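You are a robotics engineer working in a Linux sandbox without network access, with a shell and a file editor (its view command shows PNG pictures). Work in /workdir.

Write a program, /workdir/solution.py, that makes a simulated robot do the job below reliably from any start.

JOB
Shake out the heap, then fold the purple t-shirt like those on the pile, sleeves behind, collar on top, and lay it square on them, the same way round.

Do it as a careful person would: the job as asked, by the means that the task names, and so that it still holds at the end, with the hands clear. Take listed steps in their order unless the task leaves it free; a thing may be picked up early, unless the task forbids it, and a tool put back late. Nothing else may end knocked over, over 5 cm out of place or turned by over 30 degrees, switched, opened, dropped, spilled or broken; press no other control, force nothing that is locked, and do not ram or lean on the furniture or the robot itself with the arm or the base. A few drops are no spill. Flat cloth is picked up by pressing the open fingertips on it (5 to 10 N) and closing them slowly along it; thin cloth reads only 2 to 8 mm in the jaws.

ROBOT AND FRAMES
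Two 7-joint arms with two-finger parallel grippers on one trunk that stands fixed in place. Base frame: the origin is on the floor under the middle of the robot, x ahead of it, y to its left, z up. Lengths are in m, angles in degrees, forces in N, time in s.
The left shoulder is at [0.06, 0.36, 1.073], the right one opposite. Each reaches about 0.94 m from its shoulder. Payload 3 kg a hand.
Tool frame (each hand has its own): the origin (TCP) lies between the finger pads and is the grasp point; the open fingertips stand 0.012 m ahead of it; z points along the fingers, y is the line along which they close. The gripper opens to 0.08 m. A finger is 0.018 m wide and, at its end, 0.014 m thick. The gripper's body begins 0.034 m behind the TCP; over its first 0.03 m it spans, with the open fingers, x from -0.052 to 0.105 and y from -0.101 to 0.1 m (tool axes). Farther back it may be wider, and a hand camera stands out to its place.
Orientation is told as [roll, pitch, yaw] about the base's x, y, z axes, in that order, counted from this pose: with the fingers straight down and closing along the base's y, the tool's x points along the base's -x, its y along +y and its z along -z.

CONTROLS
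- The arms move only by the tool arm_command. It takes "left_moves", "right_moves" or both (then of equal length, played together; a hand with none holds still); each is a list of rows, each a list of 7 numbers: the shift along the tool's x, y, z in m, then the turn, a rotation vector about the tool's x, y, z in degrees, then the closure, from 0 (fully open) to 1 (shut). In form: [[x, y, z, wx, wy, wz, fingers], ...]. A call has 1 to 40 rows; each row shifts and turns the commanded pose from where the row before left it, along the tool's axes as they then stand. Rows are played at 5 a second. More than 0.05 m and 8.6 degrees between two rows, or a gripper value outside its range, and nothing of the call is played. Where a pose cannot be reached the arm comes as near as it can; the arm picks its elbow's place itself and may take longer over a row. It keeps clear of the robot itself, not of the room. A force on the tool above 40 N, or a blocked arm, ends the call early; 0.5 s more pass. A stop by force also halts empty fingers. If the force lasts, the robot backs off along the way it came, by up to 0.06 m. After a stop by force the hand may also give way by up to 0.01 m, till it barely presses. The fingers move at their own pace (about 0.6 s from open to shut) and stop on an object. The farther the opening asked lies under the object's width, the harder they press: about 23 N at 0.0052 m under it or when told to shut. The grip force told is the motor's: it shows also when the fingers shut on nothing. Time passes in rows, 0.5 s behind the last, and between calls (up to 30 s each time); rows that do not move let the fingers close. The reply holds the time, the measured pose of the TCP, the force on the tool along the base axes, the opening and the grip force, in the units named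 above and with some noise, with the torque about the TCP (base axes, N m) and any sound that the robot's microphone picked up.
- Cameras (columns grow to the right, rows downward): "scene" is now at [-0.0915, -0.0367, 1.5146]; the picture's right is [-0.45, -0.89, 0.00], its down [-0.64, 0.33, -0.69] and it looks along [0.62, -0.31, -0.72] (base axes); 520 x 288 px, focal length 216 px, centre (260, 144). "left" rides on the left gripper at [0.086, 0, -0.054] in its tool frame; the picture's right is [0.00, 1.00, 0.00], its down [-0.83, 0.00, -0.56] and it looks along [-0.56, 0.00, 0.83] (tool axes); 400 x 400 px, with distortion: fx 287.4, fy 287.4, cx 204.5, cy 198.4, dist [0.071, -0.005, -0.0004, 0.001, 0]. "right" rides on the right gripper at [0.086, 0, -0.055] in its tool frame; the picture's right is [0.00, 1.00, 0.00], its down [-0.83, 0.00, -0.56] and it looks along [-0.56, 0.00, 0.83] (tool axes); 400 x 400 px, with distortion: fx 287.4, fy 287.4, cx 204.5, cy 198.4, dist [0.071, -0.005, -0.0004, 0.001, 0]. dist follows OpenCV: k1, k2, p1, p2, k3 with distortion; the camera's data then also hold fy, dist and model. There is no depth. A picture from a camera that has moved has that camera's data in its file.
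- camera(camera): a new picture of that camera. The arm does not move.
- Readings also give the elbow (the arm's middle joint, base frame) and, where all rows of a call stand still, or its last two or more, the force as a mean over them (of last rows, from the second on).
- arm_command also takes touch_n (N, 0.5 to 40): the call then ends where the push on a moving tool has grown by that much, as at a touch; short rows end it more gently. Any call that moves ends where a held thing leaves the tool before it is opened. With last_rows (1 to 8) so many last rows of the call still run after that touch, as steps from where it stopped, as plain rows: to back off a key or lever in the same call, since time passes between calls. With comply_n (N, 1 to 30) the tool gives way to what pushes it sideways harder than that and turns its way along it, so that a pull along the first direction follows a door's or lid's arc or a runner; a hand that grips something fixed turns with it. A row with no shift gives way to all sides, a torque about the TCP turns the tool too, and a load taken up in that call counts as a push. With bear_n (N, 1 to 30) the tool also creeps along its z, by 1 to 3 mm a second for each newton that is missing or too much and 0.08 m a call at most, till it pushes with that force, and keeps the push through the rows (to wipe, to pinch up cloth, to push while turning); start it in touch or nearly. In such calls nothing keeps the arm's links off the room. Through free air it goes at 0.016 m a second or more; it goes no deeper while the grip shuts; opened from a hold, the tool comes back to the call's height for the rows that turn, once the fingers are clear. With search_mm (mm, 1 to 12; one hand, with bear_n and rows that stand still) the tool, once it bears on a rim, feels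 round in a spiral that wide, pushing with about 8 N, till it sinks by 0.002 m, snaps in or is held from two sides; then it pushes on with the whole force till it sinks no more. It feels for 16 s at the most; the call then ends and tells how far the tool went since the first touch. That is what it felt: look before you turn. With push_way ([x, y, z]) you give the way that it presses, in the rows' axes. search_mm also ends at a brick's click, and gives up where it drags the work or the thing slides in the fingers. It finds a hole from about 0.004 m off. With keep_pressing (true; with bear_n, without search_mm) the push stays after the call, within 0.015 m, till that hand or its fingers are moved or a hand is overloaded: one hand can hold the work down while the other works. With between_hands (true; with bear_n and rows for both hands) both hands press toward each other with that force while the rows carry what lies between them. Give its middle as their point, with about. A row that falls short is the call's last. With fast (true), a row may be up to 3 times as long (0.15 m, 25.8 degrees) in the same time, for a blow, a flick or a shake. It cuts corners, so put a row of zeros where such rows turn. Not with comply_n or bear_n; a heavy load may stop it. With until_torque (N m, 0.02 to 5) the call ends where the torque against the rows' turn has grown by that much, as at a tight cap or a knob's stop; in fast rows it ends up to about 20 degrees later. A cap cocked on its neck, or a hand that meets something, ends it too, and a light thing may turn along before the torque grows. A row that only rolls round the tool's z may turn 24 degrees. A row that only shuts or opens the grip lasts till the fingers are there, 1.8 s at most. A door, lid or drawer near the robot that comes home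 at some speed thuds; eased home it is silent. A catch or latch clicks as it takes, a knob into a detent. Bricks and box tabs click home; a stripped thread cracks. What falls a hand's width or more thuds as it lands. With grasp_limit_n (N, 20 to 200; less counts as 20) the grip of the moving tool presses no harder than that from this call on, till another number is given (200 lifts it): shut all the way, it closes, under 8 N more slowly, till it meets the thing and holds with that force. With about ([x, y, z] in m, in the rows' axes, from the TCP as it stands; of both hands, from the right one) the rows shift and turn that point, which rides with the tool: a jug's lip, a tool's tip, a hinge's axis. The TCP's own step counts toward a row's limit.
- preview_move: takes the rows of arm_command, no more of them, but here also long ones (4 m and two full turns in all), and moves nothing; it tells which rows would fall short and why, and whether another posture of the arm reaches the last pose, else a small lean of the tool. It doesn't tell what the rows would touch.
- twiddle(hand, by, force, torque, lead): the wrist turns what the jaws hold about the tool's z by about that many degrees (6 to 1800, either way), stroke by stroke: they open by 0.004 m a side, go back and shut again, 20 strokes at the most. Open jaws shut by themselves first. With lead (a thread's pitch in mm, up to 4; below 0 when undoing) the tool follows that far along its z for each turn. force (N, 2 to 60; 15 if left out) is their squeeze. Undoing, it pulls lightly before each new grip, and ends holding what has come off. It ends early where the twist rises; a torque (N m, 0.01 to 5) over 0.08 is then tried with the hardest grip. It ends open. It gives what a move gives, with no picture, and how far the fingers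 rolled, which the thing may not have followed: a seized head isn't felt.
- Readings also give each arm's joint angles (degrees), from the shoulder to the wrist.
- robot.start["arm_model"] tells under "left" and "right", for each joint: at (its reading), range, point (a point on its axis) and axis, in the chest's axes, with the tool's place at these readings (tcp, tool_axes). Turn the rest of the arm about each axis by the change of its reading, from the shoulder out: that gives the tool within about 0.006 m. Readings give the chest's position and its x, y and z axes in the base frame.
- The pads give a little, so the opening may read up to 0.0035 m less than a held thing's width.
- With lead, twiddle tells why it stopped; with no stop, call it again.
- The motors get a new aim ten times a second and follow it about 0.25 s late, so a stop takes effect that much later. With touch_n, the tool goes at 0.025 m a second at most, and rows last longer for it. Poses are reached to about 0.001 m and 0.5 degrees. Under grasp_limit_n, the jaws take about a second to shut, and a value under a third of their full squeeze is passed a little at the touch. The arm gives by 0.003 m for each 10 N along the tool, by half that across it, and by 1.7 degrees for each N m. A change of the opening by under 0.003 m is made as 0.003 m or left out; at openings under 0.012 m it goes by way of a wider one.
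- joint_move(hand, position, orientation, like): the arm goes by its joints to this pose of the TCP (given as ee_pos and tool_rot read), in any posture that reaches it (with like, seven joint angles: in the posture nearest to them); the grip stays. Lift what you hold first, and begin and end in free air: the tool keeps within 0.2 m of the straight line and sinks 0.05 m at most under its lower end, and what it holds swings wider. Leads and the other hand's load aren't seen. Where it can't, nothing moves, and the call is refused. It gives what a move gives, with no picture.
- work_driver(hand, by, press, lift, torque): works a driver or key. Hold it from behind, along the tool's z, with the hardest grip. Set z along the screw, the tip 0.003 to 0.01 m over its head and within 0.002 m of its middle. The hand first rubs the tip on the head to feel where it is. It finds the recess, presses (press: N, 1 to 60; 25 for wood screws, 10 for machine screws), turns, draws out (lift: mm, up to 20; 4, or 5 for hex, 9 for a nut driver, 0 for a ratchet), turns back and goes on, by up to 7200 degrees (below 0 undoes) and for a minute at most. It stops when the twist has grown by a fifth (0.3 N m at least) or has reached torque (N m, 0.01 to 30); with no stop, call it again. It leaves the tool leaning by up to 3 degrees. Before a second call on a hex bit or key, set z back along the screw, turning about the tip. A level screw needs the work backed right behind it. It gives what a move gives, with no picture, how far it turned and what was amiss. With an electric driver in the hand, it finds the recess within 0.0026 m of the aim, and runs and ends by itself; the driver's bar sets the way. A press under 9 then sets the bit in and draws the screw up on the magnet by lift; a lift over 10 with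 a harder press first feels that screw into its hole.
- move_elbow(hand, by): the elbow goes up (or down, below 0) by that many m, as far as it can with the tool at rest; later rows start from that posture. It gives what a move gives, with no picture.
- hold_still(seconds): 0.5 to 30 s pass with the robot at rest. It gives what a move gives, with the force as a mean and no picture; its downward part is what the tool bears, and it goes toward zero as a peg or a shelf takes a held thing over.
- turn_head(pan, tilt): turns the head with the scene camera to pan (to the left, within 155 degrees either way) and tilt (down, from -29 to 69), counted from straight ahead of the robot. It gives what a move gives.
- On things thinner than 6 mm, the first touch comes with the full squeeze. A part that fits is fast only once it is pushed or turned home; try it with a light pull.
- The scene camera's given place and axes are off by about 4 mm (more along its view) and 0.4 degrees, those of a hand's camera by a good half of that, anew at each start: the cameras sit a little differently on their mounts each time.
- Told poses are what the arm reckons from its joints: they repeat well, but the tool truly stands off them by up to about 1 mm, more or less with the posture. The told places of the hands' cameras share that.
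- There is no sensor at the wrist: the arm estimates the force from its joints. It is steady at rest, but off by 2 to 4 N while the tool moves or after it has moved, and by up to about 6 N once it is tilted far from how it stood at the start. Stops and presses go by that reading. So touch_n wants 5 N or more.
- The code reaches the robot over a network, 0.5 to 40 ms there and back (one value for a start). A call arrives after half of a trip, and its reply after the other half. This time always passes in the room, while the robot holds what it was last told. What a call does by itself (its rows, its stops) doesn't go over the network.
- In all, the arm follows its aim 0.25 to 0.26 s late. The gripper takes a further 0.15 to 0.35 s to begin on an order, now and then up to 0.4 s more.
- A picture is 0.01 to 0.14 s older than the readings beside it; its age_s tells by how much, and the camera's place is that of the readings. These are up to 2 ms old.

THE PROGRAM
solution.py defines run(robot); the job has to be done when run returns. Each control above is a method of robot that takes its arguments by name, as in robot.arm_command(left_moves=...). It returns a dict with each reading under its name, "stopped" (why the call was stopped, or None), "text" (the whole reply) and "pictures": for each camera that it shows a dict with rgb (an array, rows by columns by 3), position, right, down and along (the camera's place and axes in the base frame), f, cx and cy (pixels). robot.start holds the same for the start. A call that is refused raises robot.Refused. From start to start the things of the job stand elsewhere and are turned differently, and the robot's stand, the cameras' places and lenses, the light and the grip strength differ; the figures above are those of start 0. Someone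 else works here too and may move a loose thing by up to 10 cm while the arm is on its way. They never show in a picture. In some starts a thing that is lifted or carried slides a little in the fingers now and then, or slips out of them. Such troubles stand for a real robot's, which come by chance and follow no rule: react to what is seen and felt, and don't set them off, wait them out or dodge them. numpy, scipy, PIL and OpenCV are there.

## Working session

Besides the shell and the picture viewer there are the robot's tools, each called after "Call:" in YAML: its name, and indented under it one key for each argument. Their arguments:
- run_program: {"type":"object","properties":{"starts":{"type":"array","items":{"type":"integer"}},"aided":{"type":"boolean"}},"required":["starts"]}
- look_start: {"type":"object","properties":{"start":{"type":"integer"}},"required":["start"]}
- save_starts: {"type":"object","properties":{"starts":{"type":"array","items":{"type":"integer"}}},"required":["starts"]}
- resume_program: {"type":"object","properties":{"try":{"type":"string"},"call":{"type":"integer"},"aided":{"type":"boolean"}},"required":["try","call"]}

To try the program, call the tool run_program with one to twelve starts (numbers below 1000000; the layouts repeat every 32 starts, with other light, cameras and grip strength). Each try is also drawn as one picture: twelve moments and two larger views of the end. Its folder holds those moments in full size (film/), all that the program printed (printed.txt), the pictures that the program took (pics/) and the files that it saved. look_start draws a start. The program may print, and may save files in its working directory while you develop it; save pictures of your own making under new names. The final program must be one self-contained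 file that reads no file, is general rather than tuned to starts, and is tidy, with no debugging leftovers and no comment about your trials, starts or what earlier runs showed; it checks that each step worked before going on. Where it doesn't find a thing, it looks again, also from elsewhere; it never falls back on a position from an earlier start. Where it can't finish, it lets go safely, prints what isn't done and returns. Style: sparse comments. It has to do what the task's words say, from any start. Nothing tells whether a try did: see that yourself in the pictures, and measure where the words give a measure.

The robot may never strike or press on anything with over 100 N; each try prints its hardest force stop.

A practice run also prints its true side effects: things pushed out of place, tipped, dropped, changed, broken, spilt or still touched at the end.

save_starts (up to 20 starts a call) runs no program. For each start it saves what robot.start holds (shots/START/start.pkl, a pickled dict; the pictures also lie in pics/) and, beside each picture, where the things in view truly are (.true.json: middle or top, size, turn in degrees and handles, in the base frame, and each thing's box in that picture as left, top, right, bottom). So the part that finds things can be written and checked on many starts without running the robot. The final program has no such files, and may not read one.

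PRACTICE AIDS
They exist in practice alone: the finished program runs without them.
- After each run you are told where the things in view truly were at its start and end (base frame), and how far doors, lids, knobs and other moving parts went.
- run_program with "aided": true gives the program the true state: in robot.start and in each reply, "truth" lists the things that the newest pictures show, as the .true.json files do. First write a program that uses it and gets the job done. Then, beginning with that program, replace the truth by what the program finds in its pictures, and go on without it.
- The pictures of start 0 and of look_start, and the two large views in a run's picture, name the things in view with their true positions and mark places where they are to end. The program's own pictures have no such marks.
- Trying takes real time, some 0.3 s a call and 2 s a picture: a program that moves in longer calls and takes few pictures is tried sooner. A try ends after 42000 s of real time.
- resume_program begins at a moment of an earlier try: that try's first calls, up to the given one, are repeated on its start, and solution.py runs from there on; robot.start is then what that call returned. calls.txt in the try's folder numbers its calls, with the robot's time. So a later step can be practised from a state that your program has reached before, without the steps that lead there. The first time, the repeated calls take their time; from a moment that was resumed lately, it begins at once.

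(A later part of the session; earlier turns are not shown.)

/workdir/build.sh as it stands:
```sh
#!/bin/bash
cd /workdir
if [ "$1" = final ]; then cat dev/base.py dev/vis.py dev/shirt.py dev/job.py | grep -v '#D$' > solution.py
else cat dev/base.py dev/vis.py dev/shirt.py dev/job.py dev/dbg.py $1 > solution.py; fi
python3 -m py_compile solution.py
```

```bash
cd /workdir && cat dev/job.py dev/dbg.py
```

```text
class Job(Arms):
    def spot(self, depth, across, height):
        return at(self.table.place([depth, across]), self.top + height)

    def pose(self, hand, p, heading, tilt=0.0):
        R = lean(hand, p, aim(heading, tilt))
        return at(p, max(p[2], self.top + 0.015 - (PALM @ R[2]).min())), R

    def rest(self, hand):
        return self.spot(0.02, 0.3 - 0.38 * SIDE[hand], 0.3), aim(-50 * SIDE[hand]), 0.0

    def pair(self, depth, across, height, span, tilt=25):
        return {h: self.pose(h, self.spot(depth, across - SIDE[h] * span / 2, height), self.table.heading - 60 * SIDE[h], tilt)
                for h in HANDS}

    def view(self, *hands, height=0.004):
        """The table as these hands' cameras show it, each place taken from the nearest that sees it."""
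        sheets = [from_above(self.look(h), self.top + height) for h in hands]
        sheet = sheets[0]
        places = sheet.place(np.moveaxis(np.indices(sheet.seen.shape), 0, -1))
        far = [np.linalg.norm(places - self.pos(h), axis=-1) + 9 * ~s.seen for h, s in zip(hands, sheets)]
        sheet.rgb = np.choose(np.argmin(far, 0)[..., None], [s.rgb for s in sheets])
        sheet.seen = (np.min(far, 0) < 9) & (self.table.local(places)[..., 0] < 0.57)
        return sheet

    def overview(self, left=0.12, right=0.52):
        self.move(**{h: (self.spot(0.1, across, 0.38), aim(self.table.heading, -15), 0.0) for h, across in zip(HANDS, (left, right))})
        return self.view(*HANDS)

    def survey(self):
        self.top = 0.745
        self.move(left=([0.45, 0.04, 1.2], aim(0, -15)), right=([0.58, -0.64, 1.2], aim(0, -15)))
        left, right = self.look("left"), self.look("right")
        self.table = Frame(*find_table(left, self.top))
        self.move(left=(self.spot(0.08, 0.1, 0.04), aim(0)))
        self.path(dict(left=(self.spot(0.08, 0.1, -0.01),), speed=0.012, ease=0), touch_n=5)
        self.top = self.pos("left")[2] - TIP - 0.0007 + 0.0003 * self.force("left")[2]
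        self.table = Frame(*find_table(left, self.top))
        self.home, self.size = find_pile(right, self.top + 0.036)
        self.note(self.robot.turn_head(pan=-12, tilt=28))
        self.move(left=(self.pos("left") + UP * 0.12,))
        dbg("survey", self.top, self.table, self.home, self.size)  #D

    def stance(self, hand, point, heading, freedom=30):
        """The rotation for a pinch: closing across heading as nearly as reach allows, both fingertips level."""
        p = at(point, self.top + TIP)

        def cost(option):
            flip, turn, tilt = option
            return (2000 * max(stretch(hand, p, aim(heading + flip + turn, tilt)) - REACH, 0) + abs(turn) / 3 + abs(tilt) / 4
                    + flip / 12 + 3 * max(abs(wrist_turn(hand, p, heading + flip + turn)) - 138, 0))

        flip, turn, tilt = min(((f, t, s) for f in (0, 180) for t in range(-freedom, freedom + 1, 15)
                                for s in range(-36, 19, 6)), key=cost)
        return aim(heading + flip + turn, tilt)

    def pinch(self, goals, opening=0.055, height=0.0):
        """Presses the open fingertips down and closes them along the cloth; goals gives each hand (point, rotation)."""
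        closure = 1 - opening / 0.08
        low = {h: at(p, self.top + height + 0.009 * abs(R[2, 0])) - TIP * R[:, 2] for h, (p, R) in goals.items()}
        self.path({h: (low[h] + UP * 0.07, R, closure) for h, (_, R) in goals.items()},
                  {h: (low[h] + UP * 0.005,) for h in goals} | {"speed": 0.12})
        self.grip(goals, [closure, closure, *np.arange(closure, 0.85, 0.09), 1, 1, 1], bear_n=7)
        for h in goals: self.look(h)  #D
        self.check(*goals)

    def check(self, *hands):
        for hand in hands:
            if self.width(hand) < 0.001:
                raise Trouble(f"the {hand} hand holds nothing")

    def release(self, *hands, rise=0.08):
        self.path({h: (self.pos(h) + UP * 0.002, None, 0.5) for h in hands},
                  {h: (self.pos(h) + UP * 0.01,) for h in hands} | {"rows": 3, "ease": 0},
                  {h: (self.pos(h) + UP * rise,) for h in hands} | {"speed": 0.2})

    def shake(self, hand):
        """Lifts the shirt by one hand, shakes it and tells how far it hangs down."""
        top = self.spot(0.16, 0.29 + 0.17 * SIDE[hand], 0.84)
        jolts = [{hand: (top - UP * dip,), "speed": 0.6, "ease": 0} for dip in (0.11, 0, 0.11, 0)]
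        self.path({hand: (self.pos(hand) + UP * 0.15,), "ease": 0.2},
                  {hand: self.pose(hand, top, azimuth(hand, top), 40), OTHER[hand]: self.rest(OTHER[hand])}, *jolts, {"rows": 2})
        self.check(hand)
        p = self.pos(hand)
        sheet = upright(self.look("scene"), p + [0, 0.1, 0], p - [0, 0.1, 0])
        return p[2] - sheet.points(cloth(sheet))[:, 2].min()

    def take_tail(self, hold):
        """Shakes the shirt, trails its lowest end on the table and pinches that with the other hand."""
        free, side = OTHER[hold], SIDE[hold]
        length = self.shake(hold)
        dbg("length", length)  #D
        toward = self.table.heading + 90 * side
        start, end = self.spot(0.16, 0.29 + 0.17 * side, length + 0.06), self.spot(0.16, 0.29 - 0.25 * side, max(length - 0.21, 0.15))
        self.path({hold: self.pose(hold, start, azimuth(hold, start), 30)},
                  {hold: self.pose(hold, end, azimuth(hold, end), 20), "speed": 0.25,
                   free: (self.spot(0.16, 0.29 + 0.14 * side, 0.24), aim(toward, -8))})
        tip, inward = best_corner(self.view(free), lambda p, inward, sharp: 0.025 * sharp - p @ way(toward))
        heading = toward + np.clip(wrap(bearing(inward) - toward), -45, 45)
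        self.pinch({free: (tip + 0.02 * inward, self.stance(free, tip, heading, 45))})

    def pick_up(self):
        """From any lie to a hold by two far ends."""
        sheet = self.overview()
        middle = sheet.points(cloth(sheet))[:, :2].mean(0)

        def merit(p, inward, sharp):
            depth, across = self.table.local(p).T
            handy = (np.linalg.norm(p - SHOULDER["right"][:2], axis=1) < 0.78) & (depth > 0.02) & (across > 0.1)
            clear = (abs(self.home.local(p)) > self.size / 2 + 0.06).any(1)
            return np.linalg.norm(p - middle, axis=1) + 0.04 * sharp + handy + clear

        tip, inward = best_corner(sheet, merit)
        self.move(left=self.rest("left"))
        self.pinch({"right": (tip + 0.028 * inward, self.stance("right", tip, bearing(inward)))}, opening=0.07, height=0.006)
        self.take_tail("right")
        self.release("right", rise=0.03)
        self.take_tail("left")

    def spread(self, span, widest=0.8):
        """Holds the shirt up, draws it taut, shakes it and tells where on the pattern it is held."""
        low = min(HANDS, key=lambda h: self.pos(h)[2])
        lift = [{h: (self.pos(h) + UP * 0.12,) for h in HANDS if self.pos(h)[2] < self.pos(low)[2] + 0.05} | {"ease": 0.2}]
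        jolts = [self.pair(0.1, 0.3, height, span) | {"speed": 0.6, "ease": 0} for height in (0.6, 0.7)]
        self.path(*lift, self.pair(0.1, 0.3, 0.7, span), *jolts, {"rows": 2})
        while True:
            self.check(*HANDS)
            sheet = upright(self.look("scene"), self.pos("left"), self.pos("right"))
            mask = cloth(sheet)
            sag = np.argmax(mask[:, 265:285].any(1)) * CELL
            pull = (self.force("left") - self.force("right")) @ self.table.axes[1] / 2
            dbg("spread", span, sag, pull)  #D
            if sag < 0.008 or pull > 3.5 or span > widest - 0.005:
                break
            span = min(max(np.hypot(span, 2 * sag), span + 0.02), widest)
            self.path(self.pair(0.1, 0.3, 0.7, span) | {"speed": 0.15, "rows": 3})
        whole = ndimage.binary_fill_holes(mask)
        a, b, share = find_hold(whole, span)
        printed = np.count_nonzero(whole & ~mask) * CELL ** 2
        dbg("hold", a, b, share, printed)  #D
        if share < 0.6:
            raise Trouble("the shirt is still tangled")
        return a, b, printed > 0.002

    def regrasp(self, a, b, hand, corner):
        """Trails the shirt onto the table and moves one hand over to a corner that hangs free."""
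        span = np.linalg.norm(self.pos("left") - self.pos("right"))
        (along, depth), further = drape(a, b, [corner[0], corner[0] + 0.02 * corner[1]])
        expected = unit([abs(depth) - abs(further[1]), further[0] - along]) @ self.table.axes
        across = np.clip(0.3 - 0.06 * SIDE[hand] - along, span / 2 - 0.06, 0.72 - span / 2)
        self.path(self.pair(-0.03, across, abs(depth) + 0.1, span), self.pair(-0.03, across, abs(depth) - 0.05, span) | {"speed": 0.25},
                  self.pair(0.37, across, max(abs(depth) - 0.2, 0.1), span, 10) | {"speed": 0.25})
        self.look("scene")  #D
        self.release(hand, rise=0.04)
        self.move(**{hand: (self.spot(0.03, across + along - 0.03 * SIDE[hand], 0.27), aim(self.table.heading, -12), 0.0)})
        goal = self.table.place([0.08, across + along])
        tip, inward = best_corner(self.view(hand), lambda p, inward, sharp:
                                  0.06 * sharp + 0.06 * inward @ expected - np.linalg.norm(p - goal, axis=1) / 2 - 0.4 * p[:, 0])
        dbg("regrasp", hand, corner[0], goal, tip, self.table.local(tip))  #D
        point = tip + 0.02 * inward
        point += self.table.axes[0] * max(0.015 - self.table.local(point)[0], 0)
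        self.pinch({hand: (point, self.stance(hand, point, np.clip(bearing(inward), -45, 45), 45))})
        return np.linalg.norm(corner[0] - (b if hand == "left" else a)) - 0.035

    def open_out(self):
        """Ends with the shirt hanging flat by one side, its hem in the left hand."""
        self.pick_up()
        a, b, printed = self.spread(min(np.linalg.norm(self.pos("left") - self.pos("right")), 0.7))
        for _ in range(5):
            steps = regrasps(a, b)
            if not steps:
                return a, b, printed
            span = self.regrasp(a, b, *steps[0])
            a, b, printed = self.spread(span - 0.07, span)
        raise Trouble("the shirt did not open out")

    def flap(self, shirt, held, line, outward, upward, height=0.0, **pace):
        """A leg with the held points outward of the fold line and above it, in shares of their distance from it."""
        return {h: self.pose(h, at(shirt.place([line + outward * (u - line), v]), self.top + height + upward * abs(u - line)),
                             shirt.heading - 20 * SIDE[h]) for h, (u, v) in held.items()} | pace

    def fold_over(self, shirt, held, line):
        self.path(self.flap(shirt, held, line, 0.0, 0.9, 0.005, speed=0.2, ease=0.2),
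                  self.flap(shirt, held, line, -0.6, 0.5, 0.015, speed=0.15, ease=0),
                  self.flap(shirt, held, line, -0.97, 0.0, 0.025, speed=0.12, ease=0.3))
        self.look("scene")  #D

    def lay_out(self, a, b, fold):
        """Draws the shirt over the table's front edge until it lies flat, and folds the held side in if asked."""
        margin = next(m for m in np.arange(0.02, 0.3, 0.01)
                      if np.linalg.norm(self.table.place([0.29, m + 0.015]) - SHOULDER["right"][:2]) < 0.86)
        shirt = Frame(self.table.place([HEM[0] + 0.03, margin]), self.table.heading + 3)
        held = {"left": abs(a) + [-0.015, 0.02], "right": abs(b) - [0.02, 0.005]}
        line = self.size[1] / 2
        held["right"][1] = held["left"][1] + np.sqrt(np.sum((self.pos("left") - self.pos("right")) ** 2) - (held["right"][0] - held["left"][0]) ** 2)

        def hanging(height):
            return {h: self.pose(h, at(shirt.place([-HEM[0] - 0.07, v]), self.top + height + u), shirt.heading - 50 * SIDE[h], 10)
                    for h, (u, v) in held.items()}

        self.path(hanging(CUFF[0] + 0.03) | {"speed": 0.2}, hanging(HEM[0] - 0.1) | {"speed": 0.3},
                  self.flap(shirt, held, line, 0.0, 1.5, 0.05, speed=0.22))
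        self.look("scene")  #D
        if fold:
            self.fold_over(shirt, held, line)
        else:
            self.path(self.flap(shirt, held, line, 0.0, 0.2, 0.05, speed=0.25))
        self.release(*HANDS)
        return shirt

    def near_side(self, guess):
        """Looks at the laid shirt: its frame, the points to take its near side by, and whether it lies well."""
        sheet = self.overview()
        mask = ndimage.binary_fill_holes(cloth(sheet))
        line = self.size[1] / 2
        body = RIM[(RIM[:, 0] < 0.09) & (RIM[:, 0] > -HEM[0] - 0.01) & (abs(RIM[:, 1] - 0.42) > 0.05)]
        shirt, misses = fit_pattern(sheet, mask, guess, body)
        outline = shirt.local(sheet.outline(mask))
        crease = [outline[abs(outline[:, 1] - v) < 0.02, 0].max(initial=0) for v in np.arange(0.05, 0.65, 0.05)]
        held = {}
        for hand, corner, inward in (("left", HEM * [-1, 1], unit([1, 1])), ("right", CUFF * [-1, 1], unit([1, -0.3]))):
            inner = shirt.local(sheet.points(ndimage.binary_erosion(mask, iterations=9)))
            inner = inner[(self.table.local(shirt.place(inner)) > [0.02, 0.025]).all(1)]
            held[hand] = inner[np.argmin((inner - corner) @ inward + 0.3 * np.linalg.norm(inner - corner, axis=1))]
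        dbg("flat", guess, shirt, np.mean(abs(misses) < 0.012), crease, held)  #D
        return shirt, held, np.mean(abs(misses) < 0.015) > 0.7 and np.abs(np.array(crease) - line).max() < 0.03

    def make_strip(self):
        """Ends with the shirt face down, both sides and sleeves folded onto its back."""
        a, b, printed = self.open_out()
        for _ in range(4):
            shirt, held, good = self.near_side(self.lay_out(a, b, not printed))
            self.pinch({h: (shirt.place(held[h]), self.stance(h, shirt.place(held[h]), shirt.heading + turn, 0))
                        for h, turn in (("left", 50), ("right", 0))}, opening=0.045)
            if good and not printed:
                break
            span = np.linalg.norm(held["left"] - held["right"]) - 0.02
            a, b, printed = self.spread(span, span)
            a, b = abs(held["left"]) - [-0.015, 0.02], abs(held["right"]) + [0.02, 0.005]
        else:
            raise Trouble("the shirt would not lie flat")
        line = -self.size[1] / 2
        held["left"] += [0.01, 0]
        pull = max(self.table.local(shirt.place([line, 0]))[0] - 0.025, 0)
        shirt = Frame(shirt.place([-pull, 0]), shirt.heading)
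        self.path({h: (self.pos(h) + UP * 0.045,) for h in HANDS} | {"speed": 0.12}, self.flap(shirt, held, line, 0.85, 0.0, 0.07, speed=0.12))
        self.look("scene")  #D
        self.fold_over(shirt, held, line)
        self.release(*HANDS)
        return shirt

    def end_corners(self, sheet, shirt, end):
        """Points just inside the near and the far corner at the hem's end (-1) or the collar's (1)."""
        inner = shirt.local(sheet.points(ndimage.distance_transform_edt(ndimage.binary_fill_holes(cloth(sheet))) * CELL > 0.018))
        return {h: inner[np.argmax(inner @ [-SIDE[h], end])] for h in HANDS}

    def fold_across(self, shirt):
        """Draws the strip to the left by its hem and lays the hem on the shoulders."""
        sheet = self.overview()
        hem, shoulders = self.end_corners(sheet, shirt, -1), self.end_corners(sheet, shirt, 1)
        dbg("strip", hem, shoulders)  #D
        headings = {"left": shirt.heading + 50, "right": shirt.heading + 45}
        self.pinch({h: (shirt.place(hem[h]), self.stance(h, shirt.place(hem[h]), headings[h], 15)) for h in HANDS})
        headings = {"left": shirt.heading, "right": to_angles("right", self.pos("right"), self.rot("right"))[2]}
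        length = np.mean([shoulders[h][1] - hem[h][1] for h in HANDS])
        end = shirt.local([0.6, -0.17])[1]

        def leg(back, height, **pace):
            return {h: self.pose(h, at(shirt.place([hem[h][0], end - back * length]), self.top + 0.03 + height * length), headings[h])
                    for h in HANDS} | pace

        self.path({h: (self.pos(h) + UP * 0.06,) for h in HANDS} | {"speed": 0.12, "ease": 0.2}, leg(0.56, 0.58, speed=0.18))
        self.check(*HANDS)
        self.look("scene")  #D
        self.path(leg(0.5, 0.44, speed=0.2, ease=0.2), leg(0.22, 0.24, speed=0.2, ease=0), leg(0, 0, speed=0.15, ease=0.3))
        self.look("scene")  #D
        self.release(*HANDS)

    def find_pile(self, near):
        self.move(right=(at(near.origin - [0.08, 0], self.top + 0.42), aim(0, -18), 0.0))
        found = find_pile(self.look("right"), self.top + 0.036)
        if found is None:
            raise Trouble("the pile is not in view")
        dbg("pile", *found)  #D
        return found[0]

    def push(self, pile, goal):
        """One push on a side of the pile, along an arc toward goal; tells where it should then lie."""
        turn = wrap(goal.heading - pile.heading)
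        shift = Frame(pile.origin, pile.heading + turn / 2).local(goal.origin)
        sides = [(0, 1), (1, 1), (1, -1)]
        axis, sign = max(sides, key=lambda s: shift[s[0]] * s[1] * (1 + s[0]))
        run = abs(shift[axis])
        shift[1 - axis] = np.clip(shift[1 - axis], -0.25 * run, 0.25 * run)
        turn = np.clip(turn, -250 * run, 250 * run)
        contact = np.zeros(2)
        contact[axis] = -sign * (self.size[axis] / 2 + 0.016)
        contact[1 - axis] = np.clip(sign * (1 - 2 * axis) * 0.02 * np.radians(turn) / run - abs(contact[axis]) * shift[1 - axis] / run,
                                    0.075 - self.size[1 - axis] / 2, self.size[1 - axis] / 2 - 0.075)
        normal = sign * np.eye(2)[axis]

        def along(share):
            return Frame(Frame(pile.origin, pile.heading + share * turn / 2).place(share * shift), pile.heading + share * turn)

        def leg(share, gap, height, **pace):
            frame = along(share)
            heading = frame.heading + (90 if axis else 0)
            return {"right": (at(frame.place(contact - gap * normal), self.top + TIP + height), aim(heading), 0.0)} | pace

        if stretch("right", *leg(0, 0.025, 0.01)["right"][:2]) > REACH + 0.01:
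            return self.draw_closer(pile)
        self.path(leg(0, 0.025, 0.08), leg(0, 0.025, 0.008, speed=0.12), leg(0, 0, 0.008, speed=0.06, ease=0),
                  *[leg(share, 0, 0.008, speed=0.12, ease=0) for share in (0.25, 0.5, 0.75, 1)],
                  leg(1, 0.025, 0.008, speed=0.1), leg(1, 0.03, 0.1))
        return along(1)

    def draw_closer(self, pile):
        p = at(pile.origin, self.top + 0.04 + TIP)
        step = -0.07 * at(way(azimuth("right", p) - 25), 0)
        self.path({"right": (p + UP * 0.05, aim(azimuth("right", p), 12), 0.0)}, {"right": (p + UP * 0.004,), "speed": 0.1})
        self.path({"right": (p,), "rows": 4}, {"right": (p + step,), "speed": 0.08}, bear_n=6)
        self.move(right=(self.pos("right") + UP * 0.06,))
        return Frame(pile.origin + step[:2], pile.heading)

    def lay_legs(self, pile, span, length):
        """Hand places that lay the hanging packet on the pile, fold first."""
        end = self.size[0] / 2 - 0.045
        return [{h: at(pile.place([end - back, -SIDE[h] * span / 2]), self.top + 0.065 + height) for h in HANDS}
                for back, height in ((length + 0.03, length + 0.01), (0.45 * length, 0.5 * length), (0, 0))]

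    def handy_place(self, packet):
        """Where the pile is in reach of both hands, safely on the table and clear of the packet."""
        def cost(pile):
            first, _, last = [leg["left"] for leg in self.lay_legs(pile, 0.24, 0.3)]
            reach = max(np.linalg.norm(p - SHOULDER["left"]) for p in (first, last))
            return reach + 0.0005 * pile.heading + 0.01 * max(-66 - azimuth("left", first), 0)

        options = []
        for heading in range(15, 50, 5):
            for depth in np.arange(0.12, 0.22, 0.02):
                places = (Frame(self.table.place([depth, across]), heading) for across in np.arange(0.4, 1.2, 0.01))
                options.append(next(p for p in places if (abs(p.local(packet)) > self.size / 2 + 0.025).any(1).all()))
        dbg("handy", min(map(cost, options)), min(options, key=cost))  #D
        return min(options, key=cost)

    def stack(self, shirt):
        self.move(left=(self.spot(0.1, self.table.local([0.6, 0.0])[1], 0.38), aim(0, -15), 0.0), right=self.rest("right"))
        sheet = self.view("left", height=0.01)
        goal = self.handy_place(sheet.outline(cloth(sheet)))
        pile = self.home = self.find_pile(self.home)
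        for _ in range(6):
            if np.linalg.norm(pile.origin - goal.origin) < 0.02:
                break
            pile = self.find_pile(self.push(pile, goal))
        sheet = self.view("left", height=0.01)
        corners = self.end_corners(sheet, shirt, 1)
        dbg("packet", corners, self.end_corners(sheet, shirt, -1))  #D
        span, length = np.linalg.norm(corners["left"] - corners["right"]) - 0.01, 0.3
        self.move(left=(at(shirt.place(corners["left"]), self.top + 0.12), aim(-45, 15)))
        self.pinch({"left": (shirt.place(corners["left"]), aim(shirt.heading + 20, 0)),
                    "right": (shirt.place(corners["right"]), aim(shirt.heading + 135, 0))})
        turns = {"left": -70, "right": 45}
        lifted = {h: self.pose(h, at(shirt.place(corners[h] - [0, 0.06]), self.top + length + 0.08), shirt.heading + 90 + turns[h]) for h in HANDS}
        legs = [{h: self.pose(h, leg[h], pile.heading + turns[h]) for h in HANDS} for leg in self.lay_legs(pile, span, length)]
        self.path(lifted | {"speed": 0.2}, legs[0] | {"speed": 0.2})
        self.check(*HANDS)
        self.look("scene")  #D
        self.path(legs[1] | {"speed": 0.15, "ease": 0.2}, legs[2] | {"speed": 0.12, "ease": 0.3})
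        self.look("scene")  #D
        self.release(*HANDS)
        self.move(left=self.rest("left"), right=(at(pile.origin - [0.05, 0], self.top + 0.42), aim(0, -18), 0.0))
        self.look("right")
        for _ in range(3):
            if np.linalg.norm(pile.origin - self.home.origin) < 0.02:
                break
            pile = self.push(pile, self.home)
        self.move(right=(at(pile.origin - [0.08, 0], self.top + 0.42), aim(0, -18), 0.0))
        self.look("right")


def run(robot):
    job = Job(robot)
    job.survey()
    try:
        for attempt in range(2):
            try:
                shirt = job.make_strip()
                break
            except Trouble as trouble:
                print("again:", trouble)
                if attempt or job.state["time"] > 60: raise
                job.release(*HANDS)
        job.fold_across(shirt)
        job.stack(shirt)
    except Trouble as trouble:
        print("not done:", trouble)
        job.look("scene")


import sys, time
LOG = open("trace.txt", "w")
def _f(x):
    if isinstance(x, Frame): return "Frame(%s,%.1f)" % (_f(x.origin), x.heading)
    if isinstance(x, dict): return "{" + ",".join("%s:%s" % (k, _f(v)) for k, v in x.items()) + "}"
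    if isinstance(x, (list, tuple, np.ndarray)): return "[" + ",".join(map(_f, x)) + "]"
    return "%.4g" % round(x, 4) if isinstance(x, (float, np.floating)) else str(x)
def dbg(*a):
    print("#", *map(_f, a), file=LOG, flush=True)
_note = Arms.note
CALLS = [0]
def _noted(self, reply):
    _note(self, reply); CALLS[0] += 1
    f, names = sys._getframe(1), []
    while f and f.f_code.co_name != "run":
        if f.f_code.co_name not in ("play", "path", "move", "<listcomp>"): names.append(f.f_code.co_name)
        f = f.f_back
    s = self.state
    if reply.get("pictures") and names[0] == "look":
        print("%d %.1f %s %s" % (CALLS[0], s["time"], "<".join(names[:3]), list(reply["pictures"])), file=LOG)
        for x in reply.get("truth", []):
            if "purple" in x["name"]: print("    T", _f(x.get("own_corners")), _f(x.get("neck")), x.get("lies_open"), "C", _f(x.get("corners")), x.get("top_z"), {k: v for k, v in x.items() if k not in ("name", "centre", "corners", "top_z", "own_corners", "lies_open", "neck", "box")} or "", file=LOG)
            if "folded" in x["name"] and names[1] in ("find_pile", "stack"): print("    P", x["name"][7], x["centre"], x["yaw"] + 90, file=LOG)
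    else:
        print("%d %.1f %s" % (CALLS[0], s["time"], "<".join(names[:3])), reply.get("stopped") or "", file=LOG)
        for h in HANDS:
            print("    " + h[0], _f(s[h + "_ee_pos"]), _f(np.round(s[h + "_tool_rot"])), "F", _f(s[h + "_contact_force"]), "w", s[h + "_width"], s[h + "_grip_force"], "q", _f(np.round(s[h + "_joint angles"])), file=LOG)
        for l in s["text"].split("\n"):
            if l and not l.startswith(("left_", "right_", "chest", "head", "time", "taken")): print("    !", l, file=LOG)
    LOG.flush()
    return reply
Arms.note = _noted
```

```bash
cd /workdir && cat mock.py tools.py mont.py
```

```text
import sys,os,glob,json
seed=int(sys.argv[1]); D='/workdir/mock/%d'%seed; os.makedirs(D,exist_ok=True); os.chdir(D)
for f in glob.glob('*.png'): os.remove(f)
exec(open('/workdir/solution.py').read())
rng=np.random.default_rng(seed)
LAY=[((0.47,0.10),-4.75,(0.709,-0.791),-4),((0.449,0.146),2.25,(0.737,-0.573),4),((0.46,0.24),4.5,(0.786,-0.505),10),((0.44,0.06),-4,(0.675,-0.714),-9)][seed%4]
class Mock:
    class Refused(Exception): pass
    def __init__(s):
        s.T=Frame(LAY[0],LAY[1]); s.P=Frame(LAY[2],LAY[3]); s.z=0.745; s.t=0; s.n=0
        h=0.03; g=np.array([(i,j) for i in range(-13,14) for j in range(25)])
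        ok=[cv2.pointPolygonTest(PATTERN.astype(np.float32),(float(i*h),float(j*h)),True)>-0.011 for i,j in g]
        g=g[ok]; idx={tuple(k):n for n,k in enumerate(g)}; s.uv=g*h; s.E=[]
        for d in ((1,0),(0,1),(1,1),(1,-1)):
            for par in (0,1):
                e=np.array([(n,idx[(i+d[0],j+d[1])]) for (i,j),n in idx.items() if (i+d[0],j+d[1]) in idx and (i if d[0] else j)%2==par])
                s.E.append((e[:,0],e[:,1],h*np.hypot(*d),1.0 if 0 in d else 0.0))
        s.Q=np.array([[idx[k] for k in q] for (i,j) in idx for q in ([(i,j),(i+1,j),(i+1,j+1)],[(i,j),(i+1,j+1),(i,j+1)],[(i,j),(i+1,j),(i,j+1)],[(i,j),(i,j+1),(i-1,j+1)]) if all(k in idx for k in q)])
        c=s.uv[s.Q].mean(1); s.pr=(abs(c[:,0])<0.07)&(abs(c[:,1]-0.45)<0.05)
        q=Frame([0,0],rng.uniform(0,360)).place(s.uv-[0,0.35]); s.x=np.c_[q+s.T.place([0.225,0.38]),np.full(len(q),s.z+0.003)]+rng.normal(0,0.001,(len(q),3)); s.v=s.x*0
        s.p={'left':np.array([0.56,0,1.05]),'right':np.array([0.37,-0.45,1.05])}; s.R={k:DOWN.copy() for k in HANDS}; s.c={k:0. for k in HANDS}; s.g={}; s.inf=True
        k=rng.integers(len(q)); p0=s.x[k].copy(); top=at(s.T.place([0.225,0.38]),1.6); keep=s.p['left']
        s.g['left']=(np.array([k]),np.zeros((1,3)))
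        for p in np.r_[np.linspace(p0,top,10),[top]*8,np.linspace(top,at(top,0.78),15)]: s.step({'left':(s.x[k].copy(),p,DOWN)})
        s.g={}; s.inf=False; s.step({}); s.t=0; s.start=s.reply()
    def step(s,mv,n=60):
        dt=0.2/n; s.t+=0.2
        for it in range(n):
            x0=s.x; s.v*=1-2.0*dt; s.v[:,2]-=9.8*dt; x=x0+s.v*dt
            for rep in range(2):
              for h,(ids,off) in s.g.items():
                a,b,R=mv.get(h,(s.p[h],s.p[h],s.R[h])); x[ids]=a+(b-a)*(it+1)/n+off@R.T
              for i,j,L,k in s.E:
                d=x[j]-x[i]; l=np.sqrt((d*d).sum(1))+1e-9; e=(l-L)/l*0.5; e=np.where(e>0,e,np.maximum(e,-1)*(0.03*k+0.002)); d*=e[:,None]; x[i]+=d; x[j]-=d
            for F,lo,hi,z in ((s.T,np.array([-9.,-9]) if s.inf else np.zeros(2),np.array([9.,9]),s.z+0.003),(s.P,-np.array([.175,.14]),np.array([.175,.14]),s.z+0.042)):
                if s.inf and F is s.P: continue
                q=F.local(x); m=np.minimum(q-lo,hi-q); side=m.min(1)
                if F is s.P: z=s.z+0.042*np.clip(side/0.02+1,0,1); hit=x[:,2]<z; side=side*0+9; hit&=z>s.z+0.003
                else: hit=(side>0)&(x[:,2]<z)
                pen=z-x[:,2]; w=hit&(side<pen)
                if w.any(): x[w,:2]-=F.axes[m[w].argmin(1)]*side[w,None]
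                u=hit&~w; x[u,2]+=pen[u]; d=(x-x0)[u,:2]; l=np.linalg.norm(d,axis=1)+1e-12; x[u,:2]-=d*np.minimum(1,0.5*pen[u]/l)[:,None]
            s.v=(x-x0)/dt; s.x=x
    def reply(s,**k):
        s.n+=1; r={'time':round(s.t,1),'stopped':None,'text':'','pictures':{}}
        for h in HANDS:
            r.update({h+'_ee_pos':s.p[h].tolist(),h+'_tool_rot':Rot.from_matrix(s.R[h]@DOWN).as_euler('xyz',degrees=True).tolist(),h+'_contact_force':[0,0,0],h+'_width':0.006 if h in s.g else round(0.08*(1-s.c[h]),4),h+'_grip_force':0,h+'_joint angles':[0]*7,h+'_elbow':[0,0,1.4]})
        return r|k
    def turn_head(s,**k): return s.reply()
    def hold_still(s,seconds):
        for _ in range(int(seconds*5)): s.step({})
        return s.reply()
    def joint_move(s,hand,position,orientation,like=None):
        s.p[hand]=np.array(position); s.R[hand]=rpy(*orientation); return s.reply()
    def arm_command(s,left_moves=None,right_moves=None,fast=False,touch_n=None,bear_n=None,**k):
        M={h:m for h,m in zip(HANDS,(left_moves,right_moves)) if m}; warn=set(); assert not(fast and bear_n)
        n=len(next(iter(M.values()))); assert n<=40 and all(len(m)==n for m in M.values())
        for i in range(n):
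            mv={}
            for h,m in M.items():
                r=np.array(m[i]); f=3 if fast else 1; assert np.linalg.norm(r[:3])<=0.05*f and np.linalg.norm(r[3:6])<=8.6*f,r
                p=s.p[h]+s.R[h]@r[:3]; R=s.R[h]@Rot.from_rotvec(r[3:6],degrees=True).as_matrix()
                if stretch(h,p,R)>0.712: warn.add('%s REACH %.2f'%(h,stretch(h,p,R)))
                if stretch(h,p,R)<0.24: warn.add('%s CLOSE %.2f'%(h,stretch(h,p,R)))
                if abs(wrist_turn(h,p,to_angles(h,p,R)[2]))>150: warn.add(h+' WRIST')
                if p[2]+(PALM@R[2]).min()<s.z+0.003: warn.add(h+' PALM')
                if touch_n and p[2]<s.z+TIP: s.p[h]=at(p,s.z+TIP); return s.reply(stopped='touch')
                if bear_n and i==0: s.w0=0.08*(1-s.c[h])
                if bear_n and r[6]>0.95 and s.c[h]<=0.95:
                    q=(s.x-p)@R; d=np.hypot(q[:,0],q[:,1]*0.8); ids=np.where((d<0.022)&(abs(q[:,2])<0.04))[0]
                    if len(ids): s.g[h]=(ids,q[ids]*[1,0.2,0.3])
                if r[6]<0.8: s.g.pop(h,None)
                q=s.P.local(p)
                if p[2]<s.z+0.03 and r[6]<0.1 and (abs(q)<[0.192,0.157]).all() and (p-s.p[h])[:2]@(s.P.origin-p[:2])>0:
                    a=bearing(R[:,0])-bearing(s.R[h][:,0]); loc=s.P.local(s.p[h]); F=Frame(p,s.P.heading+wrap(a)); s.P=Frame(F.place(-np.clip(loc,[-.191,-.156],[.191,.156])),F.heading)
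                elif bear_n and r[6]<0.1 and (abs(q)<0.1).all(): s.P=Frame(s.P.origin+0.7*(p-s.p[h])[:2],s.P.heading)
                mv[h]=(s.p[h],p,R); s.p[h],s.R[h],s.c[h]=p,R,r[6]
            if np.linalg.norm(s.p['left']-s.p['right'])<0.2: warn.add('HANDS NEAR')
            if s.g or abs(s.v).max()>0.05: s.step(mv)
            else: s.t+=0.2
        for _ in range(2): s.step({})
        s.t+=0.1
        if warn: print(s.n,sorted(warn)[-3:])
        return s.reply(text='\n'.join(sorted(warn)[-3:]))
    def camera(s,camera):
        if camera=='scene':
            al=np.r_[way(-12)*np.cos(.49),-np.sin(.49)]; ri=at(way(-102),0); pic=dict(position=np.array([-0.09,-0.015,1.53]),right=ri,down=np.cross(al,ri),along=al,f=216.,cx=260.,cy=144.); size=(288,520,3)
        else:
            R=s.R[camera]; pic=dict(position=s.p[camera]+R@[0.086,0,-0.054],right=R[:,1],down=R@[-0.8264,0,-0.5632],along=R@[-0.5632,0,0.8264],f=287.,cx=200.,cy=200.); size=(400,400,3)
        im=np.full(size,(90,60,40),np.uint8); uv=np.indices(size[:2]).reshape(2,-1).T[:,::-1]
        down=rays(pic,uv)[:,2]<0
        q=s.T.local(on_plane(pic,uv,UP*s.z)); im.reshape(-1,3)[down&(q>0).all(1)&(q<[0.75,1.5]).all(1)]=(220,190,140)
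        q=s.P.local(on_plane(pic,uv,UP*(s.z+0.038))); im.reshape(-1,3)[down&(abs(q)<[.173,.138]).all(1)]=(195,170,50)
        X=s.x[s.Q]; d=X.mean(1)-pic['position']; front=(np.cross(X[:,1]-X[:,0],X[:,2]-X[:,0])*d).sum(1)<0; P=project(pic,X)
        for k in np.argsort(-np.linalg.norm(d,axis=1)):
            if ((X[k]-pic['position'])@pic['along']).min()>0.02: cv2.fillConvexPoly(im,(P[k]*16).astype(np.int32),(230,230,230) if front[k] and s.pr[k] and X[k,0,2]>0.85 else (130,100,190) if front[k] else (110,80,170),shift=4)
        pic['rgb']=im; cv2.imwrite('%03d_%s.png'%(s.n,camera),im[...,::-1])
        return s.reply(pictures={camera:pic})
m=Mock(); run(m); print('end',m.t,_f(m.P),LAY[2:],_f(m.P.local(m.x).min(0)),_f(m.P.local(m.x).max(0)))
import json,glob,sys,numpy as np,cv2
from mont import mont
exec(open('/workdir/dev/base.py').read())
exec(open('/workdir/dev/vis.py').read())
def load(f,w=0.08):
    f=f.replace('.png','')
    p=json.load(open(f+'.json'))
    for k in ('position','right','down','along','dist'):
        if k in p: p[k]=np.array(p[k],float)
    p['rgb']=cv2.imread(f+'.png')[...,::-1].copy()
    if 'dist' in p:
        y=p['right'];z=-0.5632*p['down']+0.8264*p['along'];x=np.cross(y,z);R=np.column_stack([x,y,z])
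        p['tcp']=p['position']-R@[0.086,0,-0.054]
        p['fingers']=finger_corners(p['tcp'],R,w)
    return p
def wall(p,x,y0=0.45,y1=-0.65,z0=1.6,z1=0.7,res=0.002):
    Z,Y=np.meshgrid(np.arange(z0,z1,-res),np.arange(y0,y1,-res),indexing='ij')
    uv=project(p,np.stack([Z*0+x,Y,Z],-1)).astype(np.float32)
    return cv2.remap(p['rgb'][...,::-1],uv[...,0],uv[...,1],cv2.INTER_CUBIC)
def top(p,z,x0=1.1,x1=0.3,y0=0.3,y1=-0.95,res=0.002,grid=True):
    X,Y=np.meshgrid(np.arange(x0,x1,-res),np.arange(y0,y1,-res),indexing='ij')
    uv=project(p,np.stack([X,Y,X*0+z],-1)).astype(np.float32)
    im=cv2.remap(p['rgb'][...,::-1],uv[...,0],uv[...,1],cv2.INTER_CUBIC)
    if grid:
        for x in np.arange(0,1.3,0.1):
            for y in np.arange(-1.2,0.5,0.1):
                cv2.circle(im,(int(round((y0-y)/res)),int(round((x0-x)/res))),2 if abs(y)<1e-6 or abs(x-0.5)<1e-6 else 1,(0,0,255),-1)
    return im
exec(open('/workdir/dev/shirt.py').read())
import sys,cv2,numpy as np
def mont(fs,out,cols,scale=1.0):
    ims=[cv2.imread(f) if isinstance(f,str) else f for f in fs]
    ims=[cv2.resize(i,None,fx=scale,fy=scale,interpolation=cv2.INTER_CUBIC if scale>1 else cv2.INTER_AREA) for i in ims]
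    h=max(i.shape[0] for i in ims);w=max(i.shape[1] for i in ims)
    rows=(len(ims)+cols-1)//cols
    M=np.zeros((rows*h,cols*w,3),np.uint8)
    for k,i in enumerate(ims):
        M[k//cols*h:k//cols*h+i.shape[0],k%cols*w:k%cols*w+i.shape[1]]=i
        if isinstance(fs[k],str): cv2.putText(M,fs[k][-24:-4],(k%cols*w+3,k//cols*h+12),0,0.4,(0,0,255),1)
    cv2.imwrite(out,M)
if __name__=='__main__':
    mont(sys.argv[4:],sys.argv[1],int(sys.argv[2]),float(sys.argv[3]))
```

View /workdir/start0/pics/000_scene.png

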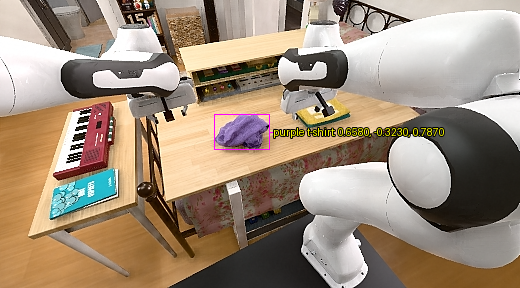

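```bash
cd /workdir && sed -i 's/pull = (self.force("left") - self.force("right")) @ self.table.axes\[1\] \/ 2/pull = -(self.force("right") - self.force("left"))[:2] @ self.table.axes[1] \/ 2/' dev/job.py && ./build.sh && time python3 mock.py 0; ls mock/0; cat mock/0/trace.txt | grep -v '^    [lr]' | head -80
```

```text
19 ['left REACH 0.75', 'left REACH 0.76', 'left REACH 0.77']
20 ['HANDS NEAR', 'left REACH 0.77']
22 ['HANDS NEAR']
23 ['left REACH 0.79', 'left REACH 0.81', 'left REACH 0.82']
25 ['left REACH 0.79', 'left REACH 0.81', 'left REACH 0.83']
again: the shirt is still tangled
42 ['left REACH 0.74', 'right REACH 0.72', 'right REACH 0.75']
43 ['left REACH 0.72', 'right REACH 0.73']
58 ['left REACH 0.77', 'left REACH 0.79', 'left REACH 0.82']
60 ['left REACH 0.79', 'left REACH 0.81', 'left REACH 0.83']
again: the shirt is still tangled
not done: the shirt is still tangled
end 93.40000000000069 Frame([0.709,-0.791],-4.0) ((0.709, -0.791), -4) [-0.2207,-0.9684] [-0.1762,-0.1549]
002_left.png
003_right.png
009_left.png
010_right.png
014_right.png
016_scene.png
018_left.png
021_left.png
024_scene.png
026_right.png
029_right.png
031_scene.png
033_scene.png
035_scene.png
037_scene.png
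039_scene.png
041_scene.png
044_left.png
045_right.png
049_right.png
051_scene.png
053_left.png
056_left.png
059_scene.png
061_right.png
064_right.png
066_scene.png
068_scene.png
070_scene.png
072_scene.png
074_scene.png
076_scene.png
077_scene.png
trace.txt
1 1.5 survey 
2 1.5 look<survey ['left']
3 1.5 look<survey ['right']
4 3.2 survey 
5 5.4 survey touch
6 5.4 survey 
7 6.3 survey 
# survey 0.7443 Frame([0.4717,0.0973],-4.8) Frame([0.7102,-0.7918],-4.0) [0.3484,0.2781]
8 7.6 overview<pick_up<open_out 
9 7.6 look<view<overview ['left']
10 7.6 look<view<overview ['right']
11 8.9 pick_up<open_out<make_strip 
12 11.0 pinch<pick_up<open_out 
13 14.3 grip<pinch<pick_up 
14 14.3 look<pinch<pick_up ['right']
15 18.2 shake<take_tail<pick_up 
16 18.2 look<shake<take_tail ['scene']
# length 0.158
17 22.1 take_tail<pick_up<open_out 
18 22.1 look<view<take_tail ['left']
19 25.2 pinch<take_tail<pick_up 
    ! left REACH 0.75
    ! left REACH 0.76
    ! left REACH 0.77
20 27.9 grip<pinch<take_tail 
    ! HANDS NEAR
    ! left REACH 0.77
21 27.9 look<pinch<take_tail ['left']
22 29.4 release<pick_up<open_out 
    ! HANDS NEAR
23 34.1 shake<take_tail<pick_up 
    ! left REACH 0.79
    ! left REACH 0.81
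    ! left REACH 0.82
24 34.1 look<shake<take_tail ['scene']
# length 0.802
25 36.8 take_tail<pick_up<open_out 
    ! left REACH 0.79
    ! left REACH 0.81
    ! left REACH 0.83
26 36.8 look<view<take_tail ['right']
27 38.5 pinch<take_tail<pick_up 
28 41.2 grip<pinch<take_tail 
29 41.2 look<pinch<take_tail ['right']
30 44.5 spread<open_out<make_strip 
31 44.5 look<spread<open_out ['scene']
# spread 0.6565 0.134 0
32 45.6 spread<open_out<make_strip 
33 45.6 look<spread<open_out ['scene']
# spread 0.7091 0.102 0
34 46.7 spread<open_out<make_strip 
35 46.7 look<spread<open_out ['scene']
# spread 0.7379 0.076 0
36 47.8 spread<open_out<make_strip 
37 47.8 look<spread<open_out ['scene']
# spread 0.7579 0.058 0
38 48.9 spread<open_out<make_strip 
39 48.9 look<spread<open_out ['scene']
# spread 0.7779 0.046 0
40 50.0 spread<open_out<make_strip 
41 50.0 look<spread<open_out ['scene']
# spread 0.7979 0.036 0
# hold [0.24,0] [0.2402,0.02] 0 0.0061
42 51.7 release 
    ! left REACH 0.74
    ! right REACH 0.72
    ! right REACH 0.75
43 53.4 overview<pick_up<open_out 
    ! left REACH 0.72
    ! right REACH 0.73
44 53.4 look<view<overview ['left']
45 53.4 look<view<overview ['right']
46 54.7 pick_up<open_out<make_strip 
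47 57.2 pinch<pick_up<open_out 
48 60.5 grip<pinch<pick_up 
49 60.5 look<pinch<pick_up ['right']
50 64.6 shake<take_tail<pick_up 
51 64.6 look<shake<take_tail ['scene']
# length 0.696
52 67.5 take_tail<pick_up<open_out 
real	0m17.159s
user	0m20.985s
sys	0m0.284s
```

```bash
cd /workdir && python3 mont.py pics/m.png 4 0.8 mock/0/010_right.png mock/0/016_scene.png mock/0/018_left.png mock/0/024_scene.png mock/0/026_right.png mock/0/031_scene.png mock/0/041_scene.png mock/0/051_scene.png; sed -n 1,75p mock/0/trace.txt | cut -c1-110
```

```text
1 1.5 survey 
    l [0.45,0.04,1.2] [-0,15,-0] F [0,0,0] w 0.08 0 q [0,0,0,0,0,0,0]
    r [0.58,-0.64,1.2] [0,15,0] F [0,0,0] w 0.08 0 q [0,0,0,0,0,0,0]
2 1.5 look<survey ['left']
3 1.5 look<survey ['right']
4 3.2 survey 
    l [0.5431,-0.009,0.785] [0,0,-0] F [0,0,0] w 0.08 0 q [0,0,0,0,0,0,0]
    r [0.58,-0.64,1.2] [0,15,0] F [0,0,0] w 0.08 0 q [0,0,0,0,0,0,0]
5 5.4 survey touch
    l [0.5431,-0.009,0.757] [-0,0,-0] F [0,0,0] w 0.08 0 q [0,0,0,0,0,0,0]
    r [0.58,-0.64,1.2] [0,15,0] F [0,0,0] w 0.08 0 q [0,0,0,0,0,0,0]
6 5.4 survey 
    l [0.5431,-0.009,0.757] [-0,0,-0] F [0,0,0] w 0.08 0 q [0,0,0,0,0,0,0]
    r [0.58,-0.64,1.2] [0,15,0] F [0,0,0] w 0.08 0 q [0,0,0,0,0,0,0]
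7 6.3 survey 
    l [0.5431,-0.009,0.877] [-0,0,-0] F [0,0,0] w 0.08 0 q [0,0,0,0,0,0,0]
    r [0.58,-0.64,1.2] [0,15,0] F [0,0,0] w 0.08 0 q [0,0,0,0,0,0,0]
# survey 0.7443 Frame([0.4717,0.0973],-4.8) Frame([0.7102,-0.7918],-4.0) [0.3484,0.2781]
8 7.6 overview<pick_up<open_out 
    l [0.5614,-0.0306,1.124] [0,15,-5] F [0,0,0] w 0.08 0 q [0,0,0,0,0,0,0]
    r [0.5283,-0.4292,1.124] [0,15,-5] F [0,0,0] w 0.08 0 q [0,0,0,0,0,0,0]
9 7.6 look<view<overview ['left']
10 7.6 look<view<overview ['right']
11 8.9 pick_up<open_out<make_strip 
    l [0.4982,0.1753,1.044] [0,0,-50] F [0,0,0] w 0.08 0 q [0,0,0,0,0,0,0]
    r [0.5283,-0.4292,1.124] [0,15,-5] F [0,0,0] w 0.08 0 q [0,0,0,0,0,0,0]
12 11.0 pinch<pick_up<open_out 
    l [0.4982,0.1753,1.044] [0,0,-50] F [0,0,0] w 0.08 0 q [0,0,0,0,0,0,0]
    r [0.6537,-0.2557,0.7673] [0,0,-69] F [0,0,0] w 0.07 0 q [0,0,0,0,0,0,0]
13 14.3 grip<pinch<pick_up 
    l [0.4982,0.1753,1.044] [0,0,-50] F [0,0,0] w 0.08 0 q [0,0,0,0,0,0,0]
    r [0.6537,-0.2557,0.7673] [0,0,-69] F [0,0,0] w 0.006 0 q [0,0,0,0,0,0,0]
14 14.3 look<pinch<pick_up ['right']
15 18.2 shake<take_tail<pick_up 
    l [0.4982,0.1753,1.044] [0,0,-50] F [0,0,0] w 0.08 0 q [0,0,0,0,0,0,0]
    r [0.6212,-0.0356,1.584] [0,-58,30] F [0,0,0] w 0.006 0 q [0,0,0,0,0,0,0]
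16 18.2 look<shake<take_tail ['scene']
# length 0.158
17 22.1 take_tail<pick_up<open_out 
    l [0.6187,-0.0655,0.9843] [0,8,-95] F [0,0,0] w 0.08 0 q [0,0,0,0,0,0,0]
    r [0.5864,-0.4541,0.8943] [0,-20,-10] F [0,0,0] w 0.006 0 q [0,0,0,0,0,0,0]
18 22.1 look<view<take_tail ['left']
19 25.2 pinch<take_tail<pick_up 
    l [0.5653,-0.4281,0.7643] [0,36,123] F [0,0,0] w 0.055 0 q [0,0,0,0,0,0,0]
    r [0.5864,-0.4541,0.8943] [0,-20,-10] F [0,0,0] w 0.006 0 q [0,0,0,0,0,0,0]
    ! left REACH 0.75
    ! left REACH 0.76
    ! left REACH 0.77
20 27.9 grip<pinch<take_tail 
    l [0.5658,-0.4288,0.7649] [0,36,123] F [0,0,0] w 0.006 0 q [0,0,0,0,0,0,0]
    r [0.5864,-0.4541,0.8943] [0,-20,-10] F [0,0,0] w 0.006 0 q [0,0,0,0,0,0,0]
    ! HANDS NEAR
    ! left REACH 0.77
21 27.9 look<pinch<take_tail ['left']
22 29.4 release<pick_up<open_out 
    l [0.5658,-0.4288,0.7649] [0,36,123] F [0,0,0] w 0.006 0 q [0,0,0,0,0,0,0]
    r [0.5864,-0.4541,0.9243] [0,-20,-10] F [0,0,0] w 0.04 0 q [0,0,0,0,0,0,0]
    ! HANDS NEAR
23 34.1 shake<take_tail<pick_up 
    l [0.593,-0.3744,1.584] [-180,-83,126] F [0,0,0] w 0.006 0 q [0,0,0,0,0,0,0]
    r [0.4353,-0.582,1.044] [-0,0,50] F [0,0,0] w 0.08 0 q [0,0,0,0,0,0,0]
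    ! left REACH 0.79
    ! left REACH 0.81
    ! left REACH 0.82
24 34.1 look<shake<take_tail ['scene']
# length 0.802
25 36.8 take_tail<pick_up<open_out 
    l [0.6278,0.0442,1.336] [0,-20,-29] F [0,0,0] w 0.006 0 q [0,0,0,0,0,0,0]
    r [0.5955,-0.3445,0.9843] [-0,8,85] F [0,0,0] w 0.08 0 q [0,0,0,0,0,0,0]
    ! left REACH 0.79
    ! left REACH 0.81
    ! left REACH 0.83
26 36.8 look<view<take_tail ['right']
27 38.5 pinch<take_tail<pick_up 
    l [0.6278,0.0442,1.336] [0,-20,-29] F [0,0,0] w 0.006 0 q [0,0,0,0,0,0,0]
```

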